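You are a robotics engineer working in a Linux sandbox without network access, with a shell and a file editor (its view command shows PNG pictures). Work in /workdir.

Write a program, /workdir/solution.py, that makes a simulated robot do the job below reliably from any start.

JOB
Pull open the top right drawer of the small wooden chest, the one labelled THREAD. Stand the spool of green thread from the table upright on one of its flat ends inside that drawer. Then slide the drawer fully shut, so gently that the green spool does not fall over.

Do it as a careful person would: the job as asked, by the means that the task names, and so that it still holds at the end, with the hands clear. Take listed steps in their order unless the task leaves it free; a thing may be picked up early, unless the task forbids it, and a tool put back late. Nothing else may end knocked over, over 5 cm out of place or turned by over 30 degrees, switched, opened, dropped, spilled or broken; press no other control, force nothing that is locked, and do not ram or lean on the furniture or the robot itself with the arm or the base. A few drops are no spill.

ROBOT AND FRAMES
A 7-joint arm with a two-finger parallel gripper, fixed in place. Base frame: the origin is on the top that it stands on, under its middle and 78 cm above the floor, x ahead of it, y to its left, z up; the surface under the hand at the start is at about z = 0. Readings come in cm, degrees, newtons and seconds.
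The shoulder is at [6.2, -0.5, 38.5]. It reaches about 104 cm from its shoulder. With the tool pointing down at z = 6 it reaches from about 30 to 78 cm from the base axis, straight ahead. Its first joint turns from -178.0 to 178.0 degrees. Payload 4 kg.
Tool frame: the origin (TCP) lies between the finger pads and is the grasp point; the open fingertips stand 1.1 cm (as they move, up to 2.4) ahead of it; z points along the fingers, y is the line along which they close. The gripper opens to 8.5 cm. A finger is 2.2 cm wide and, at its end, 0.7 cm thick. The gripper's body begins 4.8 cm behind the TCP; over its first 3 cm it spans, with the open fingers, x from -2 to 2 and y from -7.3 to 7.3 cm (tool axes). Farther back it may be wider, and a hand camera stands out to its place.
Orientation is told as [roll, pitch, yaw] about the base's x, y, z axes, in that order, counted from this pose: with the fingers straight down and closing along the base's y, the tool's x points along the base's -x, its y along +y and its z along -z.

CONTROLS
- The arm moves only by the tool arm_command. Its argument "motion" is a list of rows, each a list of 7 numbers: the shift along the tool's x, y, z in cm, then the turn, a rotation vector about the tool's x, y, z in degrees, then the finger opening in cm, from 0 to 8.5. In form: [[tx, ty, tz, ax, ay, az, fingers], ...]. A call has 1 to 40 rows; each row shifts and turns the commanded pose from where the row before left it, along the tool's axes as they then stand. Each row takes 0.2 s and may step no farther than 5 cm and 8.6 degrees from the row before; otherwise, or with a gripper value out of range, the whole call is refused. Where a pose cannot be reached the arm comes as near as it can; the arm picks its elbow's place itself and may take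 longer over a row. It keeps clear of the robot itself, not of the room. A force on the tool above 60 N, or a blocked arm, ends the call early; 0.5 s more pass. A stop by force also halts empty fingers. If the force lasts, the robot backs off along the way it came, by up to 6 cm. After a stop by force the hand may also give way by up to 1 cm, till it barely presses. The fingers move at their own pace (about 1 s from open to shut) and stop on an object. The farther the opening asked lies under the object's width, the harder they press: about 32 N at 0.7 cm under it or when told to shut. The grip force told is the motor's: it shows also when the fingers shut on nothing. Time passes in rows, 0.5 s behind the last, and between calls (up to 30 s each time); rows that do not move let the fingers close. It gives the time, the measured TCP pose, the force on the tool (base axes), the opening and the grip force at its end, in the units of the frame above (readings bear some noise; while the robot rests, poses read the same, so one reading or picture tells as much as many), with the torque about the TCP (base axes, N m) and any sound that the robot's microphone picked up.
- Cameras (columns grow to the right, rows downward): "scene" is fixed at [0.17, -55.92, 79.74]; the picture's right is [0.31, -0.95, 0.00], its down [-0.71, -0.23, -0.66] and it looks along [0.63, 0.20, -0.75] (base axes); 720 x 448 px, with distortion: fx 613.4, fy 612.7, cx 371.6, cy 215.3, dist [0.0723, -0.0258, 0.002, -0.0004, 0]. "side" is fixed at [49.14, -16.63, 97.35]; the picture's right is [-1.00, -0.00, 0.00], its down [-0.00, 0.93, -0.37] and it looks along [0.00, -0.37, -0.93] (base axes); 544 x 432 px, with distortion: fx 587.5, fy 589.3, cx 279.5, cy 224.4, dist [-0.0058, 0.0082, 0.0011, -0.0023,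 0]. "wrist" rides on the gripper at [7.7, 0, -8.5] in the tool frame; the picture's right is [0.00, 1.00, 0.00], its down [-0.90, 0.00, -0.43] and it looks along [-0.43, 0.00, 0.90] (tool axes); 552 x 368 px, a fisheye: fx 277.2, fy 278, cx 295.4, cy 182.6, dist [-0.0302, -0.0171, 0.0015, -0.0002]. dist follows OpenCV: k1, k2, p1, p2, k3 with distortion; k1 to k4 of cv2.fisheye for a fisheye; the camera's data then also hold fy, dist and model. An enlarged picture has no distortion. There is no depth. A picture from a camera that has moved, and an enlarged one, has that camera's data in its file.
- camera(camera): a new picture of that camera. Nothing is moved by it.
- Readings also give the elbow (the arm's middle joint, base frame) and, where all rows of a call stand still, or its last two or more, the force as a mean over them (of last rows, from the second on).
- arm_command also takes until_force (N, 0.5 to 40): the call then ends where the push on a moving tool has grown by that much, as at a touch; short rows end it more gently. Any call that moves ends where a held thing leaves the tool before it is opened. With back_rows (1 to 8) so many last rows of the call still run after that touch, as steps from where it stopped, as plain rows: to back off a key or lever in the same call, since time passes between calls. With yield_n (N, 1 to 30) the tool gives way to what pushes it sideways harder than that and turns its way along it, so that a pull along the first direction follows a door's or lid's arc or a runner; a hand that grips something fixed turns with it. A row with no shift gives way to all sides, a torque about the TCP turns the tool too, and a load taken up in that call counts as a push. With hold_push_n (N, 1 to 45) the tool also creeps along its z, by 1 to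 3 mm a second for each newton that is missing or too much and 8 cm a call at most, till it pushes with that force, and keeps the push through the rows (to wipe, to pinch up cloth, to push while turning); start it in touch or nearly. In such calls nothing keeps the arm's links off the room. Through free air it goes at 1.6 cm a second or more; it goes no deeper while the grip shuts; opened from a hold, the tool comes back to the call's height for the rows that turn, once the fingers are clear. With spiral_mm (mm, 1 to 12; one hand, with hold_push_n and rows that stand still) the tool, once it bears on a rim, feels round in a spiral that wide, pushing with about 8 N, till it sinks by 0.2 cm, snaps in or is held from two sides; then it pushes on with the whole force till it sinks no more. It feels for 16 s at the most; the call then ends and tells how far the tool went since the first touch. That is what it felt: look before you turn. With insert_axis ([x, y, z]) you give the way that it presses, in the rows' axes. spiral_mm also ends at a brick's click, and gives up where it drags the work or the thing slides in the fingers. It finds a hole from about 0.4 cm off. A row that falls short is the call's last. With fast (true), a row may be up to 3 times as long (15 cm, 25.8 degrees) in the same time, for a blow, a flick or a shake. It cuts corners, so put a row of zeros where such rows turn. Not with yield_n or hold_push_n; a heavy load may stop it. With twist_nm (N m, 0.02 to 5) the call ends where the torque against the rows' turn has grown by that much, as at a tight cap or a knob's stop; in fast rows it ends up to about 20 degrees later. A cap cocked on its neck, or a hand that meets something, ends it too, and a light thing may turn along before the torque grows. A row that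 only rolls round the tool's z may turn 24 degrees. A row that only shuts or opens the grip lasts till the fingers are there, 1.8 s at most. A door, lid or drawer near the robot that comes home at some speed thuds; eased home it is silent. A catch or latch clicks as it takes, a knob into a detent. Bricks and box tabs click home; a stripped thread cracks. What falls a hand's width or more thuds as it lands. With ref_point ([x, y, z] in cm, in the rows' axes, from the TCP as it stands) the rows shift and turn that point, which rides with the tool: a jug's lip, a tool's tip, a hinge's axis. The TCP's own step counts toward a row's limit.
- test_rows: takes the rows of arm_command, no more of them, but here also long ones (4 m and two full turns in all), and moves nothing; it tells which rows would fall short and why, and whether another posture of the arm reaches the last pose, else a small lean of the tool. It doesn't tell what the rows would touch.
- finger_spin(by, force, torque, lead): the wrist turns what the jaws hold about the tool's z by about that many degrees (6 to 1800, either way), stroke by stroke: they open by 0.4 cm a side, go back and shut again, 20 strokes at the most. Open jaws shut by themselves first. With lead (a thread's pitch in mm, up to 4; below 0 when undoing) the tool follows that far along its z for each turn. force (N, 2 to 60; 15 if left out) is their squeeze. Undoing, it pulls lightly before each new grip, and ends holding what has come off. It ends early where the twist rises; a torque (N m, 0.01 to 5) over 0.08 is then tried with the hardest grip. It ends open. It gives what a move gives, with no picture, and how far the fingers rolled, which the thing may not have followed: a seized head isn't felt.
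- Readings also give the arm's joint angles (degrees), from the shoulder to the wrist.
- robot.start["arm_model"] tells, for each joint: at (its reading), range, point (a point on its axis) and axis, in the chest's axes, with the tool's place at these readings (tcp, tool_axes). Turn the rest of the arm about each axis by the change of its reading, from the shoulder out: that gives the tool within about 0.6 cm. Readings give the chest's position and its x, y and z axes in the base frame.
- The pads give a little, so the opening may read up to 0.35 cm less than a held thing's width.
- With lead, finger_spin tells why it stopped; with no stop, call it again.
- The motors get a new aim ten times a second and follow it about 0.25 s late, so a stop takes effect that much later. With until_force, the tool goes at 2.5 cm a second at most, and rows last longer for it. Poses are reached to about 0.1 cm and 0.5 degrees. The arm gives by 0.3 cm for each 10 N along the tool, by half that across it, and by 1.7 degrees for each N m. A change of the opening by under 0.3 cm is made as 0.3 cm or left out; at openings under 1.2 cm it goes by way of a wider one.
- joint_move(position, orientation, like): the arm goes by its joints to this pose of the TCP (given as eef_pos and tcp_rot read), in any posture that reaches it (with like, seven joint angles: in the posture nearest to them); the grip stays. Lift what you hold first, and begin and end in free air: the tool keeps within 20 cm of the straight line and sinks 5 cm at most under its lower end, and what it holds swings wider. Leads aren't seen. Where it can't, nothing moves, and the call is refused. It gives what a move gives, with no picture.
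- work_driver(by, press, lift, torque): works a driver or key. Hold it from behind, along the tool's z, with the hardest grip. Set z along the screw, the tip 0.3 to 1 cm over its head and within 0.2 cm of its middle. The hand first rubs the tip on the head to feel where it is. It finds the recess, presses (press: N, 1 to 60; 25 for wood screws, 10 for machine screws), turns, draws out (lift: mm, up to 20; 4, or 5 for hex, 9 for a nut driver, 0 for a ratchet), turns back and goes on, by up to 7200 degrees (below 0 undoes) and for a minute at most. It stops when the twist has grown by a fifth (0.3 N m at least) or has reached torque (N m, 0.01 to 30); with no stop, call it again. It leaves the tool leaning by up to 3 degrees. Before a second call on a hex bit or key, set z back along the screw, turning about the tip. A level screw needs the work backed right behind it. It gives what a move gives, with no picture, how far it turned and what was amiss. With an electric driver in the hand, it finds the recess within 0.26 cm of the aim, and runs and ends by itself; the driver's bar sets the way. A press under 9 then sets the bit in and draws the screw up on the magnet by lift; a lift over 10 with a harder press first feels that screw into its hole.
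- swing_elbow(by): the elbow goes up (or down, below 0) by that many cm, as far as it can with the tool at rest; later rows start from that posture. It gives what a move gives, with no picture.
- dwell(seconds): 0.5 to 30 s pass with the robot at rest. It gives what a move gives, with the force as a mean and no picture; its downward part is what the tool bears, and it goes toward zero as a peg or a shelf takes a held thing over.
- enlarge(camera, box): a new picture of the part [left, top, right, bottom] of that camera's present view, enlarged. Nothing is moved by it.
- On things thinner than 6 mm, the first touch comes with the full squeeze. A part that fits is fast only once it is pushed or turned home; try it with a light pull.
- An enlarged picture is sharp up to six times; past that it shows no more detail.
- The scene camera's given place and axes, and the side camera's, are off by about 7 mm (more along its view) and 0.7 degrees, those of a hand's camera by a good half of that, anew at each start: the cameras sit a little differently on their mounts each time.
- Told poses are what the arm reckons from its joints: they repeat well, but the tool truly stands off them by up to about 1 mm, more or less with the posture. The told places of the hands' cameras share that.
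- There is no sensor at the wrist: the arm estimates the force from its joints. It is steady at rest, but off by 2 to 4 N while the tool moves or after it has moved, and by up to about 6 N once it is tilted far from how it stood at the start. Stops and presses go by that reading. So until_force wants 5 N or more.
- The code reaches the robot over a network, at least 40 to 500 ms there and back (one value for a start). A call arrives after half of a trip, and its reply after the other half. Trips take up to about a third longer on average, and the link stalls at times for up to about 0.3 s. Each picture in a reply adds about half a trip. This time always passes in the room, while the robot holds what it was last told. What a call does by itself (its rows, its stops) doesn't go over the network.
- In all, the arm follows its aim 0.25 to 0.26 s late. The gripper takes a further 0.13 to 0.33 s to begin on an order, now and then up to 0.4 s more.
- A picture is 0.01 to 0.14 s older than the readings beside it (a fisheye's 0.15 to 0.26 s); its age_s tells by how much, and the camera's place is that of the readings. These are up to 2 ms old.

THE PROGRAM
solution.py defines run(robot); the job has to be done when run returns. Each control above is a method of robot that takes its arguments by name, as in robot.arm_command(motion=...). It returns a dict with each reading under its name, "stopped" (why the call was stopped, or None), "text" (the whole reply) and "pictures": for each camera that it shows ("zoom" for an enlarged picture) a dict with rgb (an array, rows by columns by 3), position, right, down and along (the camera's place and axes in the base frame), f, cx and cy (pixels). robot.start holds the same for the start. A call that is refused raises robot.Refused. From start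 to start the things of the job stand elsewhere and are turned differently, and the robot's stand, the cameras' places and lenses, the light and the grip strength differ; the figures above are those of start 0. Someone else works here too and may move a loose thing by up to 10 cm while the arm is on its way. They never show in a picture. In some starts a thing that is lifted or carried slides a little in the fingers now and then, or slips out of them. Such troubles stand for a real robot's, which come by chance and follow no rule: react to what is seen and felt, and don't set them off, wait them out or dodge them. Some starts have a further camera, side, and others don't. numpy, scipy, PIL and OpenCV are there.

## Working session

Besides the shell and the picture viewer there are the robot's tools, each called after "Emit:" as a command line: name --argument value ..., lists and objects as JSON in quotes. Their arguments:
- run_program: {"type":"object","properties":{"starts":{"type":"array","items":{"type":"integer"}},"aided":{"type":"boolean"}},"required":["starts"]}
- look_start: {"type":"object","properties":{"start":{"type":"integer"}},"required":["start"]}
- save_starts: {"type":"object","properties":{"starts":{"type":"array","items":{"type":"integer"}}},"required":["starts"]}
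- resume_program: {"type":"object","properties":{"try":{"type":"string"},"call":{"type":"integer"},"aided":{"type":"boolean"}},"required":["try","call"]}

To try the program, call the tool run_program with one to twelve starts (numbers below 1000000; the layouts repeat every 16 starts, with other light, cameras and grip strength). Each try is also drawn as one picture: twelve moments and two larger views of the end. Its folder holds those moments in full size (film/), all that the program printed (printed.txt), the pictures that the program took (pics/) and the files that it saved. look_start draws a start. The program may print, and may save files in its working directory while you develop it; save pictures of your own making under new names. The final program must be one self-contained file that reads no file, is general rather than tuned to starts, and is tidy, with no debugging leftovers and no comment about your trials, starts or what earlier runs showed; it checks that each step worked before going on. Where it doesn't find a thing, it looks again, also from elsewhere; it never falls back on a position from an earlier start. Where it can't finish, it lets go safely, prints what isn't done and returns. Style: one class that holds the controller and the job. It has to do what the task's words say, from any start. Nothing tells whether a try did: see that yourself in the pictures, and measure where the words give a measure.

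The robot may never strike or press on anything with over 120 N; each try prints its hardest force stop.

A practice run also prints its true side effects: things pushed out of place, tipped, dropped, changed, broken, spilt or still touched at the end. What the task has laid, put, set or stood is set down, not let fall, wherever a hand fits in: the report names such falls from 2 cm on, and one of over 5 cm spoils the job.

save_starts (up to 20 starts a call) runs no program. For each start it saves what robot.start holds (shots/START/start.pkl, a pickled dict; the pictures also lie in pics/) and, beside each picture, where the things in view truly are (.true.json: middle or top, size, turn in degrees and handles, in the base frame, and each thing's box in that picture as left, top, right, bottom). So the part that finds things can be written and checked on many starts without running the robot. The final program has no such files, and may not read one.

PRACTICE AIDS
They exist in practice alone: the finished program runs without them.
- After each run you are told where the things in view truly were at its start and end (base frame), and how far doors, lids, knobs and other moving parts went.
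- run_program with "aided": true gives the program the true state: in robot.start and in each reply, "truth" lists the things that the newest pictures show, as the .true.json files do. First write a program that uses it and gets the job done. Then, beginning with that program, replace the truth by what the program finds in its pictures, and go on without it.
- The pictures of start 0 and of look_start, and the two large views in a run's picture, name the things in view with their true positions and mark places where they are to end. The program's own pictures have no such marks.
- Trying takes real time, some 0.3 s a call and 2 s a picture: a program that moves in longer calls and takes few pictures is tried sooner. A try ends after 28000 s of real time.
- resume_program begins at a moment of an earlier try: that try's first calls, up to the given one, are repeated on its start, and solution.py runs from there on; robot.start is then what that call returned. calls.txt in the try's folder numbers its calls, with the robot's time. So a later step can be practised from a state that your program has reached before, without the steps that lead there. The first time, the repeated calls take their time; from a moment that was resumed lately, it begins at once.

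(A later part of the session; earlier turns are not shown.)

View /workdir/view/m.jpg

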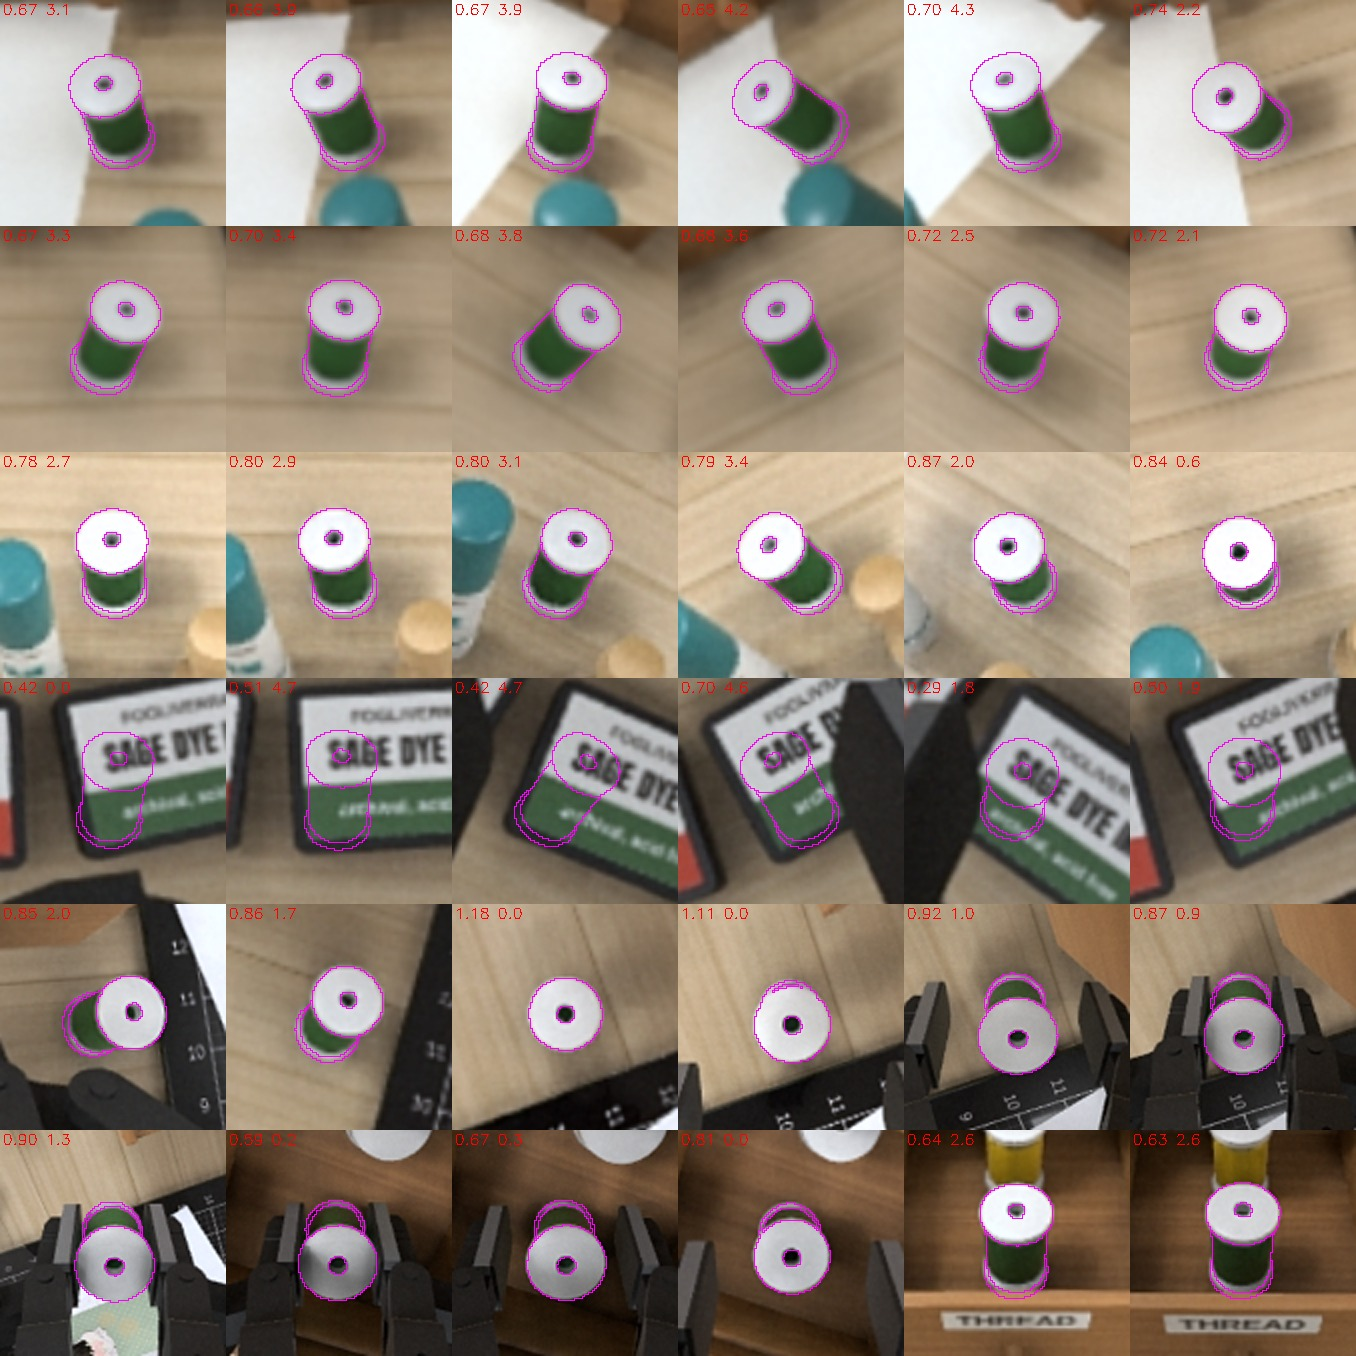

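```bash
cd /workdir; ls; cat build.sh; wc -l src/*; cat src/a_head.py src/b_motion.py src/c_cam.py
```

```text
ba.py
ba2.py
build.sh
cur.py
dev1.py
devhead.py
dv.py
empty.py
geo.py
mont.py
pics
runs
shots
solution.py
src
start0
summ.py
t_cl.py
t_coarse.py
t_sp.py
view
#!/bin/bash
# usage: build.sh tailfile
cd /workdir; cat src/[a-y]_*.py ${1:-src/z_run.py} > ${2:-solution.py}
   76 src/a_head.py
  100 src/b_motion.py
  103 src/c_cam.py
  149 src/d_chest.py
  144 src/e_room.py
  171 src/f_spool.py
  743 total
"""Open the THREAD drawer, stand the green spool in it and ease the drawer shut.

Lengths are in cm and angles in degrees. Once the chest is found, all work is
done in the chest's frame: the origin lies on the table under the middle of
the THREAD label, x runs along the front towards the other drawers, y points
out of the front and z is up.
"""
from collections import namedtuple
from itertools import product
from types import SimpleNamespace

import cv2
import numpy as np
from scipy.optimize import least_squares
from scipy.spatial.transform import Rotation

UP = np.array([0.0, 0.0, 1.0])
ALONG = np.array([1.0, 0.0, 0.0])
OUT = np.array([0.0, 1.0, 0.0])
FINGERS_DOWN = np.diag([-1.0, 1.0, -1.0])
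HAND_CAMERA = np.array([7.7, 0.0, -8.5])

# Shape of the chest, with its drawers shut.
CHEST_LOW = np.array([-6.6, -15.3, 0.0])
CHEST_HIGH = np.array([32.2, -0.4, 13.8])
LABEL_HEIGHT = 12.07
LABELS = np.array([[12.8 * column, 0.0, LABEL_HEIGHT - 6.56 * row]
                   for column in range(3) for row in range(2)])
LABEL_SIZE = (5.0, 1.2)
KNOB = np.array([0.0, 1.75, 9.7])
KNOB_WIDTH = 1.8
DRAWER_FLOOR = 7.7
DRAWER_INNER = 5.2
DRAWER_OPEN = 10.0

# Shape of a spool.
SPOOL_RADIUS = 1.4
SPOOL_HALF = 2.15
THREAD_RADIUS = 1.25
THREAD_HALF = 1.85
HOLE_RADIUS = 0.33

TRAVEL_HEIGHT = 19.5
UNSEEN = -50.0
CROP_SCALE = 12
CROP_HALF = 56
CIRCLE = np.array([[np.cos(a), np.sin(a)] for a in np.radians(np.arange(0, 360, 15))])

Spool = namedtuple("Spool", "centre axis")


class Failure(Exception):
    """A step that the job needs could not be done."""


class SpoolJob:
    """The arm's controller, the picture work and the steps of the job."""

    def __init__(self, robot):
        self.robot = robot
        self.state = robot.start
        self.opening = 8.5
        self.origin = np.zeros(3)
        self.axes = np.eye(3)
        self.mount = np.zeros(6)
        self.slide = 0.0
        self.clutter = np.zeros((0, 3))
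        self.held = None
        model = robot.start["arm_model"]
        joints = np.array(model["point"])
        chest_axes = np.array(robot.start["chest axes"])
        self.shoulder = robot.start["chest position"] + joints[1] @ chest_axes
        self.arm_length = (np.linalg.norm(joints[3] - joints[1])
                           + np.linalg.norm(joints[5] - joints[3]))
        self.hand_length = np.linalg.norm(model["tcp"] - joints[5])

    # ------------------------------------------------------------ the arm

    def pose(self, state=None):
        """The tool's measured place and axes."""
        state = state or self.state
        turn = Rotation.from_euler("xyz", state["tcp_rot"], degrees=True)
        return ((state["eef_pos"] - self.origin) @ self.axes,
                self.axes.T @ turn.as_matrix() @ FINGERS_DOWN)

    @staticmethod
    def attitude(heading, lean, roll=0.0):
        """Tool axes with the wrist leaning towards a heading, camera opposite."""
        turn = Rotation.from_euler("ZYZ", [heading, lean, -roll], degrees=True)
        return turn.as_matrix() @ FINGERS_DOWN

    @staticmethod
    def heading(axes):
        return np.degrees(np.arctan2(-axes[0, 1], axes[1, 1]))

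    @staticmethod
    def wrap(angle):
        return (angle + 180.0) % 360.0 - 180.0

    def to_shoulder(self, point):
        return (self.shoulder - self.origin) @ self.axes - point

    def bearing(self, point):
        """The heading from a point to the robot."""
        way = self.to_shoulder(point)
        return np.degrees(np.arctan2(way[1], way[0]))

    def reachable(self, place, axes):
        """Whether elbow, wrist and last joint stay well inside their ranges."""
        way = self.to_shoulder(place - self.hand_length * axes[:, 2])
        span = np.linalg.norm(way)
        twist = self.wrap(self.heading(axes) - self.bearing(place))
        return (0.40 * self.arm_length < span < 0.955 * self.arm_length
                and axes[:, 2] @ way / span < 0.45 and abs(twist) < 125)

    def path(self, start, goal, step, twist=0.0):
        """Poses from start to goal that turn the way the last joint can."""
        (p0, r0), (p1, r1) = start, goal
        b0 = self.bearing(p0)
        b1 = b0 + self.wrap(self.bearing(p1) - b0)
        h0 = b0 + twist + self.wrap(self.heading(r0) - b0 - twist)
        h1 = b1 + self.wrap(self.heading(r1) - b1)
        q0, q1 = (Rotation.from_euler("z", -h, degrees=True) * Rotation.from_matrix(r)
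                  for h, r in ((h0, r0), (h1, r1)))
        rest = (q0.inv() * q1).as_rotvec()
        angle = abs(h1 - h0) + np.degrees(np.linalg.norm(rest))
        count = int(np.ceil(max(1, np.linalg.norm(p1 - p0) / step,
                                angle / min(7.5, 4.0 * step + 1.0))))
        return [(p0 + t * (p1 - p0),
                 (Rotation.from_euler("z", h0 + t * (h1 - h0), degrees=True)
                  * q0 * Rotation.from_rotvec(t * rest)).as_matrix())
                for t in np.arange(1, count + 1) / count]

    def move(self, place, axes=None, step=3.0, **options):
        """Go straight to a pose, by step cm a row; tells whether it got there."""
        here, turn = self.pose()
        place = np.asarray(place, float)
        goal = (place, turn if axes is None else axes)
        rows = []
        for p, r in self.path((here, turn), goal, step, self.state["joint angles"][6]):
            spin = Rotation.from_matrix(turn.T @ r).as_rotvec(degrees=True)
            rows.append([*((p - here) @ turn).tolist(), *spin.tolist(), self.opening])
            here, turn = p, r
        rows += [[0.0] * 6 + [self.opening]] * 2
        for first in range(0, len(rows), 40):
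            self.state = self.robot.arm_command(motion=rows[first:first + 40], **options)
            if self.state["stopped"]:
                return False
        return np.linalg.norm(self.pose()[0] - place) < 0.6

    def grip(self, opening, **options):
        """Set the fingers and return the width that they reach."""
        self.opening = float(opening)
        rows = [[0.0] * 6 + [self.opening]] * 3
        self.state = self.robot.arm_command(motion=rows, **options)
        return self.state["gripper_width"]

    def travel(self, place, axes):
        """Go to a pose by way of the free air above the things."""
        here, turn = self.pose()
        level = max(TRAVEL_HEIGHT, min(here[2], place[2]))
        if here[2] < level - 0.5:
            self.move([here[0], here[1], level], step=1.5)
        above = np.array([place[0], place[1], max(level, place[2])])
        swing = self.wrap(self.bearing(above) - self.bearing(here))
        if abs(swing) > 50:
            pivot = here + self.to_shoulder(here)
            bearing = self.bearing(here) + swing / 2
            angle = np.radians(bearing)
            half = pivot - 50.0 * np.array([np.cos(angle), np.sin(angle), 0.0])
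            self.move([half[0], half[1], 35.0], self.attitude(bearing, 10.0))
        arrived = self.move(above, axes)
        if arrived and above[2] > place[2]:
            arrived = self.move(place, axes, step=1.5)
        return arrived

    # -------------------------------------------------------- the cameras

    def make_view(self, name, picture):
        """A picture with its camera's data, balanced so that white is grey."""
        rgb = picture["rgb"].astype(np.float32)
        logs = np.log(rgb + 8.0)
        tint = logs - logs[..., 1:2]
        pale = ((rgb.min(2) > 90) & (rgb.max(2) < 250)
                & (np.abs(tint[..., 0] - tint[..., 2]) < 0.24))
        if pale.sum() > 300:
            rgb *= np.exp(-np.median(tint[pale], axis=0))
        return SimpleNamespace(
            name=name, rgb=rgb, data=picture, state=self.state,
            place=np.array(picture["position"], float),
            axes=np.array([picture["right"], picture["down"], picture["along"]], float))

    def look(self, name="wrist"):
        return self.make_view(name, self.robot.camera(camera=name)["pictures"][name])

    def eye(self, view):
        """The camera's place and its axes (rows), with the mount's error taken out."""
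        place, axes = view.place, view.axes
        if view.name == "wrist":
            place = place + self.mount[:3] @ axes
            axes = Rotation.from_rotvec(self.mount[3:], degrees=True).as_matrix() @ axes
        return (place - self.origin) @ self.axes, axes @ self.axes

    def project(self, view, points):
        """Pixels of points; those that the lens does not see land off the picture."""
        place, axes = self.eye(view)
        x, y, z = np.moveaxis((points - place) @ axes.T, -1, 0)
        data = view.data
        k = np.append(data.get("dist", []), np.zeros(5))
        if data.get("model") == "fisheye":
            side = np.hypot(x, y) + 1e-9
            angle = np.arctan2(side, z)
            gain = angle * np.polyval([k[3], k[2], k[1], k[0], 1.0], angle ** 2) / side
            u, v, seen = x * gain, y * gain, angle < 1.05
        else:
            x, y = x / np.maximum(z, 1e-3), y / np.maximum(z, 1e-3)
            r2 = x * x + y * y
            gain = np.polyval([k[4], k[1], k[0], 1.0], np.minimum(r2, 2.0))
            u = x * gain + 2 * k[2] * x * y + k[3] * (r2 + 2 * x * x)
            v = y * gain + 2 * k[3] * x * y + k[2] * (r2 + 2 * y * y)
            seen = r2 < 1.5
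        pixels = np.stack([data["f"] * u + data["cx"],
                           data.get("fy", data["f"]) * v + data["cy"]], -1)
        return np.where(seen[..., None], pixels, UNSEEN)

    def rays(self, view, pixels):
        """Unit directions through pixels."""
        data = view.data
        matrix = np.array([[data["f"], 0, data["cx"]],
                           [0, data.get("fy", data["f"]), data["cy"]], [0, 0, 1.0]])
        lens = cv2.fisheye if data.get("model") == "fisheye" else cv2
        flat = lens.undistortPoints(np.array(pixels, float).reshape(-1, 1, 2), matrix,
                                    np.array(data.get("dist", np.zeros(4)), float))
        ways = np.insert(flat.reshape(-1, 2), 2, 1.0, axis=1) @ self.eye(view)[1]
        return ways / np.linalg.norm(ways, axis=1, keepdims=True)

    def at_height(self, view, pixels, height):
        """Where the rays through pixels meet a level plane."""
        place, ways = self.eye(view)[0], self.rays(view, pixels)
        return place + ways * ((height - place[2]) / np.minimum(ways[:, 2], -1e-3))[:, None]

    def sample(self, view, image, grid):
        """An image's values at a grid of points, zero where it does not show them."""
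        pixels = self.project(view, grid).astype(np.float32)
        return cv2.remap(image, pixels, None, cv2.INTER_LINEAR)

    @staticmethod
    def grid(centre, across, down, us, vs):
        return (np.asarray(centre, float) + us[None, :, None] * np.asarray(across)
                + vs[:, None, None] * np.asarray(down))

    @staticmethod
    def ramp(values, low, high):
        return np.clip((values - low) / (high - low), 0.0, 1.0).astype(np.float32)

    def view_pose(self, target, heading, elevation, distance):
        """A reachable pose that shows a target in the free part of the hand's picture."""
        options = sorted(product((0, 15, -15, 30, -30, 50, -50), (0, 10, -8, 20), (0, -5, 6)),
                         key=lambda o: abs(o[0]) + 1.5 * abs(o[1]) + 2 * abs(o[2]))
        for turn, rise, farther in options:
            back = -self.attitude(heading + turn, 90 - elevation - rise)[:, 2]
            axes = self.attitude(heading + turn, 102 - elevation - rise)
            place = target + (distance + farther) * back - axes @ HAND_CAMERA
            if place[2] > TRAVEL_HEIGHT - 2 and self.reachable(place, axes):
                return place, axes
        return None

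    def look_around(self, pose, rolls=(0, -30, 30)):
        """Pictures from a pose, the hand rolled about its axis between them."""
        views = []
        for roll in rolls:
            axes = pose[1] @ Rotation.from_euler("z", roll, degrees=True).as_matrix()
            if views:
                self.move(pose[0], axes)
            else:
                self.travel(pose[0], axes)
            views.append(self.look())
        return views
```

```bash
cd /workdir; cat src/d_chest.py src/e_room.py
```

```text
    # ---------------------------------------------------------- the chest

    def set_frame(self, x, y, angle):
        self.origin = np.array([x, y, 0.0])
        self.axes = Rotation.from_euler("z", angle, degrees=True).as_matrix()

    def chest_guesses(self, views):
        """Rough frames of the chest, best first, from its outline and its colour."""
        self.set_frame(0.0, 0.0, 0.0)
        line = np.arange(-120.0, 120.1, 1.25)
        angles = np.arange(0.0, 180.0, 4.0)
        half = (CHEST_HIGH - CHEST_LOW)[:2] / 2
        x, y = np.meshgrid(*[np.arange(-20, 21) * 1.25] * 2)
        kernels = []
        for angle in np.radians(angles):
            gap = np.maximum(np.abs(x * np.cos(angle) + y * np.sin(angle)) - half[0],
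                             np.abs(y * np.cos(angle) - x * np.sin(angle)) - half[1])
            inside = self.ramp(gap, 0.6, -0.6)
            ring = self.ramp(gap, 4.6, 3.4) - inside
            kernels.append(inside / inside.sum() - ring / ring.sum())
        total = np.zeros((len(angles), len(line), len(line)), np.float32)
        for view in views:
            red, green, blue = np.moveaxis(np.log(cv2.blur(view.rgb, (3, 3)) + 4.0), -1, 0)
            hue = (red - green) / np.maximum(red - blue, 0.1)
            warmth = np.where((hue > 0.25) & (hue < 0.56), red - blue, 0.0).astype(np.float32)
            warmth = cv2.morphologyEx(warmth, cv2.MORPH_CLOSE, np.ones((9, 9)))
            layers = np.array([
                self.sample(view, np.dstack([warmth, np.ones_like(warmth)]),
                            self.grid(z * UP, ALONG, OUT, line, line))
                for z in (1.0, 5.0, 9.0, 13.0)])
            shown = layers[..., 1] > 0.99
            column = np.where(shown, layers[..., 0], 9.0).min(0)
            scores = []
            for level in (0.38, 0.48, 0.58):
                vote = (self.ramp(column, level - 0.05, level + 0.05) - 0.5) * shown.mean(0)
                scores.append([cv2.filter2D(vote.astype(np.float32), -1, k) for k in kernels])
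            total += np.maximum(np.max(scores, axis=0), 0.0) ** 2
        guesses = []
        while len(guesses) < 3 and total.max() > 0.15:
            turn, row, col = np.unravel_index(total.argmax(), total.shape)
            middle, angle = np.array([line[col], line[row], 0.0]), angles[turn]
            total[:, np.hypot(line[None] - middle[0], line[:, None] - middle[1]) < 14] = 0
            self.set_frame(0.0, 0.0, angle)
            if middle @ self.axes[:, 1] > 0:
                angle += 180.0
                self.set_frame(0.0, 0.0, angle)
            corner = middle - self.axes @ (CHEST_LOW + CHEST_HIGH) / 2
            guesses.append((corner[0], corner[1], angle))
        return guesses

    def label_map(self, view, centre, reach):
        """How well a pale label fits at offsets from a point of a drawer's front."""
        scale = 10
        size = (int(LABEL_SIZE[0] * scale) | 1, int(LABEL_SIZE[1] * scale) | 1)
        wide = (size[0] + scale, size[1] + scale)
        pad = (wide[0] // 2, wide[1] // 2)
        us, vs = (np.arange(-int(reach * scale) - p, int(reach * scale) + p + 1) / scale
                  for p in pad)
        patch = self.sample(view, view.rgb, self.grid(centre, ALONG, UP, us, vs))
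        shown = patch.max(2) > 0
        if shown.mean() < 0.5:
            return np.zeros((len(vs) - 2 * pad[1], len(us) - 2 * pad[0]), np.float32)
        red, blue = patch[..., 0] + 1.0, patch[..., 2]
        wood = np.percentile((blue / red)[shown], 30)
        pale = np.clip((blue - wood * red) / np.median(red[shown]), 0.0, 0.35) / 0.35
        pale = np.where(shown, pale, 1.0).astype(np.float32)
        inner, outer = (cv2.boxFilter(pale, -1, s, normalize=False) for s in (size, wide))
        fit = inner / np.prod(size) - (outer - inner) / (np.prod(wide) - np.prod(size))
        return cv2.GaussianBlur(fit, (0, 0), 1.0)[pad[1]:-pad[1], pad[0]:-pad[0]]

    @staticmethod
    def peak(scores):
        """The offset of a label map's top from its middle, and the top's height."""
        row, col = np.unravel_index(scores.argmax(), scores.shape)
        if not (0 < row < len(scores) - 1 and 0 < col < scores.shape[1] - 1):
            return np.zeros(3), 0.0
        across, up = (0.5 * (a - c) / min(a - 2 * b + c, -1e-9)
                      for a, b, c in (scores[row, col - 1:col + 2], scores[row - 1:row + 2, col]))
        middle = len(scores) // 2
        return np.array([col + across - middle, 0.0, row + up - middle]) / 10, scores[row, col]

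    def find_labels(self, view, reach, shift=0.0):
        """The labels that a view shows near their places, as (point, pixel) pairs."""
        found = []
        for label in LABELS:
            offset, quality = self.peak(self.label_map(view, label + shift, reach))
            if quality > 0.35:
                found.append((label, self.project(view, label + shift + offset)))
        return found

    def lock_on(self, view, guess):
        """Turn a rough frame into a good one by the pattern of the six labels."""
        options = []
        for turn in (0, -3, 3, -6, 6, -9, 9, -12, 12):
            self.set_frame(guess[0], guess[1], guess[2] + turn)
            maps = sum(cv2.GaussianBlur(self.label_map(view, label, 5.5), (0, 0), 3)
                       for label in LABELS)
            shift, quality = self.peak(maps)
            options.append((quality, turn, shift))
        _, turn, shift = max(options, key=lambda option: option[0])
        self.set_frame(guess[0], guess[1], guess[2] + turn)
        return self.fit_chest([view], 2.0, shift) and len(self.find_labels(view, 1.0)) >= 5

    def fit_chest(self, views, reach, shift=0.0):
        """Fit the chest's frame and the hand camera's mount to the labels seen."""
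        seen = [(view, *map(np.array, zip(*found))) for view in views
                if (found := self.find_labels(view, reach, shift))]
        if not any(len(points) >= 4 for _, points, _ in seen):
            return False

        def misfit(values):
            self.set_frame(*values[:3])
            self.mount = values[3:]
            return np.concatenate(
                [(self.project(view, points) - pixels).ravel() / 0.5
                 for view, points, pixels in seen] + [self.mount / 0.3])

        angle = np.degrees(np.arctan2(self.axes[1, 0], self.axes[0, 0]))
        best = least_squares(misfit, [*self.origin[:2], angle, *self.mount], loss="soft_l1")
        return np.percentile(np.abs(misfit(best.x)[:-6]), 70) < 3.0

    def survey_pose(self):
        pose = self.view_pose(np.array([0.0, 7.0, 4.0]), 92, 50, 38)
        if pose is None:
            raise Failure("the chest is out of reach")
        return pose

    def find_chest(self):
        """Set the chest's frame; returns the pictures of the table in front of it."""
        views = [self.make_view(*item) for item in self.robot.start["pictures"].items()]
        start = np.degrees(np.arctan2(self.state["eef_pos"][1], self.state["eef_pos"][0]))
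        for swing in (0, -45, 45, 90, -90, None):
            for guess in self.chest_guesses(views):
                self.set_frame(*guess)
                pose = self.view_pose(np.array([4.0, 2.0, 7.0]), 92, 45, 38)
                if pose is None or not self.travel(*pose):
                    continue
                views.append(self.look())
                if self.lock_on(views[-1], guess):
                    survey = [views[-1]] + self.look_around(self.survey_pose())
                    if self.fit_chest(survey, 1.5) and self.fit_chest(survey, 0.8):
                        return survey
                self.mount = np.zeros(6)
            if swing is not None:
                self.set_frame(0.0, 0.0, np.clip(start + swing, -150, 150))
                self.travel(np.array([52.0, 0.0, 38.0]), self.attitude(180, 35))
                views += [self.look(), self.look("scene")]
        raise Failure("the chest was not found")

    # ------------------------------------------------- room for the hand

    @staticmethod
    def fingertip(opening):
        """How far the fingertips stand ahead of the TCP."""
        return np.sqrt(5.7 ** 2 - (opening / 2 - 0.5) ** 2) - 3.2

    def hand_boxes(self, opening):
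        """The hand as boxes [low corner, high corner] in the tool's frame."""
        tip, side = self.fingertip(opening), opening / 2
        finger = np.array([
            [[-1.1, side, tip - 3.8], [1.1, side + 0.85, tip]],
            [[-1.4, side, tip - 6.0], [1.4, side + 1.6, tip - 3.2]],
            [[-1.0, side, tip - 6.4], [1.0, side + 3.2, tip - 4.1]],
            [[-2.0, 0.3 + side / 3, -7.5], [2.0, side + 1.2, tip - 4.8]],
            [[-1.0, side, -9.5], [1.0, 6.2 + side / 4, tip - 6.0]]])
        body = np.array([
            [[-2.0, -3.8, -8.0], [2.0, 3.8, -4.8]],
            [[-3.8, -3.8, -32.0], [3.8, 3.8, -6.8]],
            [[-5.5, -1.9, -11.3], [-3.0, 1.9, -7.2]],
            [[3.8, -1.8, -11.8], [10.0, 1.8, -7.0]],
            [[3.8, -4.7, -16.0], [8.2, 4.7, -12.2]]])
        return np.concatenate([finger, np.sort(finger * [1, -1, 1], axis=1), body])

    @staticmethod
    def corners(boxes):
        picks = np.array(list(product((0, 1), repeat=3)))
        return np.asarray(boxes)[:, picks, np.arange(3)]

    def drawer_boxes(self, slide):
        """The chest, its knobs and the walls of the THREAD drawer, as boxes."""
        knob = np.array([[-0.9, -KNOB[1], -0.9], [0.9, 0.55, 0.9]]) + KNOB
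        drawer = np.array([
            [[-6.0, -0.6, 7.2], [6.0, 0.0, 13.1]],
            [[-5.7, -14.0, 7.2], [5.7, 0.0, DRAWER_FLOOR]],
            [[-5.7, -14.0, 7.2], [-DRAWER_INNER, 0.0, 12.6]],
            [[DRAWER_INNER, -14.0, 7.2], [5.7, 0.0, 12.6]], knob]) + slide * OUT
        others = [knob + label - LABELS[0] for label in LABELS[1:]]
        return np.array([[CHEST_LOW, CHEST_HIGH], *drawer, *others])

    @staticmethod
    def gaps(points, boxes):
        """Each point's distance from the nearest box."""
        beyond = np.maximum(boxes[:, None, 0] - points, points - boxes[:, None, 1])
        return np.linalg.norm(np.maximum(beyond, 0.0), axis=2).min(0)

    @staticmethod
    def first_hit(place, ways, boxes):
        """How far rays go before they meet one of the boxes."""
        far = np.full(len(ways), np.inf)
        for box in boxes:
            spans = (box[:, None] - place) / np.where(np.abs(ways) < 1e-9, 1e-9, ways)
            enter, leave = spans.min(0).max(1), spans.max(0).min(1)
            far = np.where((enter < leave) & (enter > 0), np.minimum(far, enter), far)
        return far

    def open_pixels(self, view, spool=None):
        """A mask of the pixels that show neither the fingers nor the given spool."""
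        mask = np.ones(view.rgb.shape[:2], np.uint8)
        solids = [] if spool is None else [self.rims(spool, SPOOL_RADIUS + 0.25, -2.4, 2.4)]
        if view.name == "wrist":
            place, axes = self.pose(view.state)
            for box in self.corners(self.hand_boxes(view.state["gripper_width"])[:11]):
                edges = np.linspace(box[:, None], box[None], 5).reshape(-1, 3)
                solids.append(place + edges @ axes.T)
            rows, cols = np.indices(mask.shape)
            off_centre = np.hypot(cols - view.data["cx"], rows - view.data["cy"])
            mask[off_centre > 0.98 * view.data["f"]] = 0
        for solid in solids:
            pixels = self.project(view, solid)
            pixels = pixels[pixels[:, 0] != UNSEEN]
            if len(pixels) > 2:
                cv2.fillConvexPoly(mask, cv2.convexHull(np.int32(pixels.round())), 0)
        return mask

    def colour_images(self, views, table, spool):
        """Each view as brightness, two tints and a mask, matched to the first view."""
        images = []
        for view in views:
            red, green, blue = cv2.split(np.log(cv2.GaussianBlur(view.rgb, (0, 0), 1.0) + 25.0))
            mask = cv2.erode(self.open_pixels(view, spool), np.ones((5, 5)))
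            images.append(np.dstack([0.12 * (red + green + blue), red - green, green - blue, mask]))
        flats = [self.sample(view, image, table) for view, image in zip(views, images)]
        for image, flat in zip(images[1:], flats[1:]):
            both = (flat[..., 3] > 0.99) & (flats[0][..., 3] > 0.99)
            if both.any():
                image[..., :3] += np.median((flats[0] - flat)[both], axis=0)[:3]
        return images

    @staticmethod
    def unlike(first, second):
        """The colour gap between two such images; -1 where one of them is masked."""
        gap = np.linalg.norm(first[..., :3] - second[..., :3], axis=-1)
        return np.where((first[..., 3] > 0.99) & (second[..., 3] > 0.99), gap, -1.0)

    def odd_pixels(self, view, image, views, images):
        """Where a view shows something else than the others do on the table and the chest."""
        rows, cols = np.indices(image.shape[:2])[:, ::2, ::2]
        place, ways = self.eye(view)[0], self.rays(view, np.dstack([cols, rows]))
        solid = self.first_hit(place, ways, self.drawer_boxes(self.slide))
        gaps = []
        for height in (0.0, 0.65):
            far = np.minimum(solid, (height - place[2]) / np.minimum(ways[:, 2], -0.02))
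            spots = (place + ways * far[:, None]).reshape(*rows.shape, 3)
            gaps.append(np.sort([self.unlike(image[::2, ::2], self.sample(*other, spots))
                                 for other in zip(views, images)], axis=0)[-2])
        return cv2.resize(np.min(gaps, axis=0).astype(np.float32), image.shape[1::-1])

    def map_table(self, views, middle, spool):
        """Tops of the things that stand around a place, and the spots of bare table there.

        A point counts as filled if nearly all views see the same colour at it, and
        that colour is not what lies behind it.
        """
        line = np.arange(-24.0, 24.1, 0.4)
        table = self.grid([middle[0], middle[1], 0.0], ALONG, OUT, line, line)
        images = self.colour_images(views, table, spool)
        odd = [self.odd_pixels(*pair, views, images) for pair in zip(views, images)]
        tops = table.copy()
        for z in np.arange(1.5, 12.1, 0.5):
            layers = np.array([self.sample(*pair, table + z * UP) for pair in zip(views, images)])
            strange = np.array([self.sample(*pair, table + z * UP) > 0.055
                                for pair in zip(views, odd)])
            agree = np.max([((np.abs(self.unlike(layers, layer)) < 0.085) & strange).sum(0)
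                            for layer in layers], axis=0)
            filled = agree >= np.maximum(3, 0.75 * (layers[..., 3] > 0.99).sum(0))
            tops[cv2.morphologyEx(np.uint8(filled), cv2.MORPH_OPEN, np.ones((2, 2))) > 0, 2] = z
        tops = tops[tops[..., 2] > 0]
        boxes = self.drawer_boxes(self.slide)
        boxes[2, 1, 2] = CHEST_HIGH[2]
        tops = tops[self.gaps(tops, boxes) > 1.3]

        flats = np.array([self.sample(*pair, table) for pair in zip(views, images)])
        shown = flats[..., 3] > 0.99
        tint = flats[..., 1] + flats[..., 2]
        warm = shown & (tint > 0.15) & (tint < 0.45) & (table[..., 1] > 2)
        if not warm.any():
            return tops, np.zeros((0, 3))
        wood = np.abs(self.unlike(flats, np.median(flats[warm], axis=0))) < 0.14
        bare = np.uint8(wood.sum(0) >= np.maximum(2, 0.5 * shown.sum(0)))
        bare = cv2.erode(bare, cv2.getStructuringElement(cv2.MORPH_ELLIPSE, (13, 13)),
                         borderValue=0)
        return tops, table[::4, ::4][(bare > 0)[::4, ::4] & (table[::4, ::4, 1] > 4)]
```

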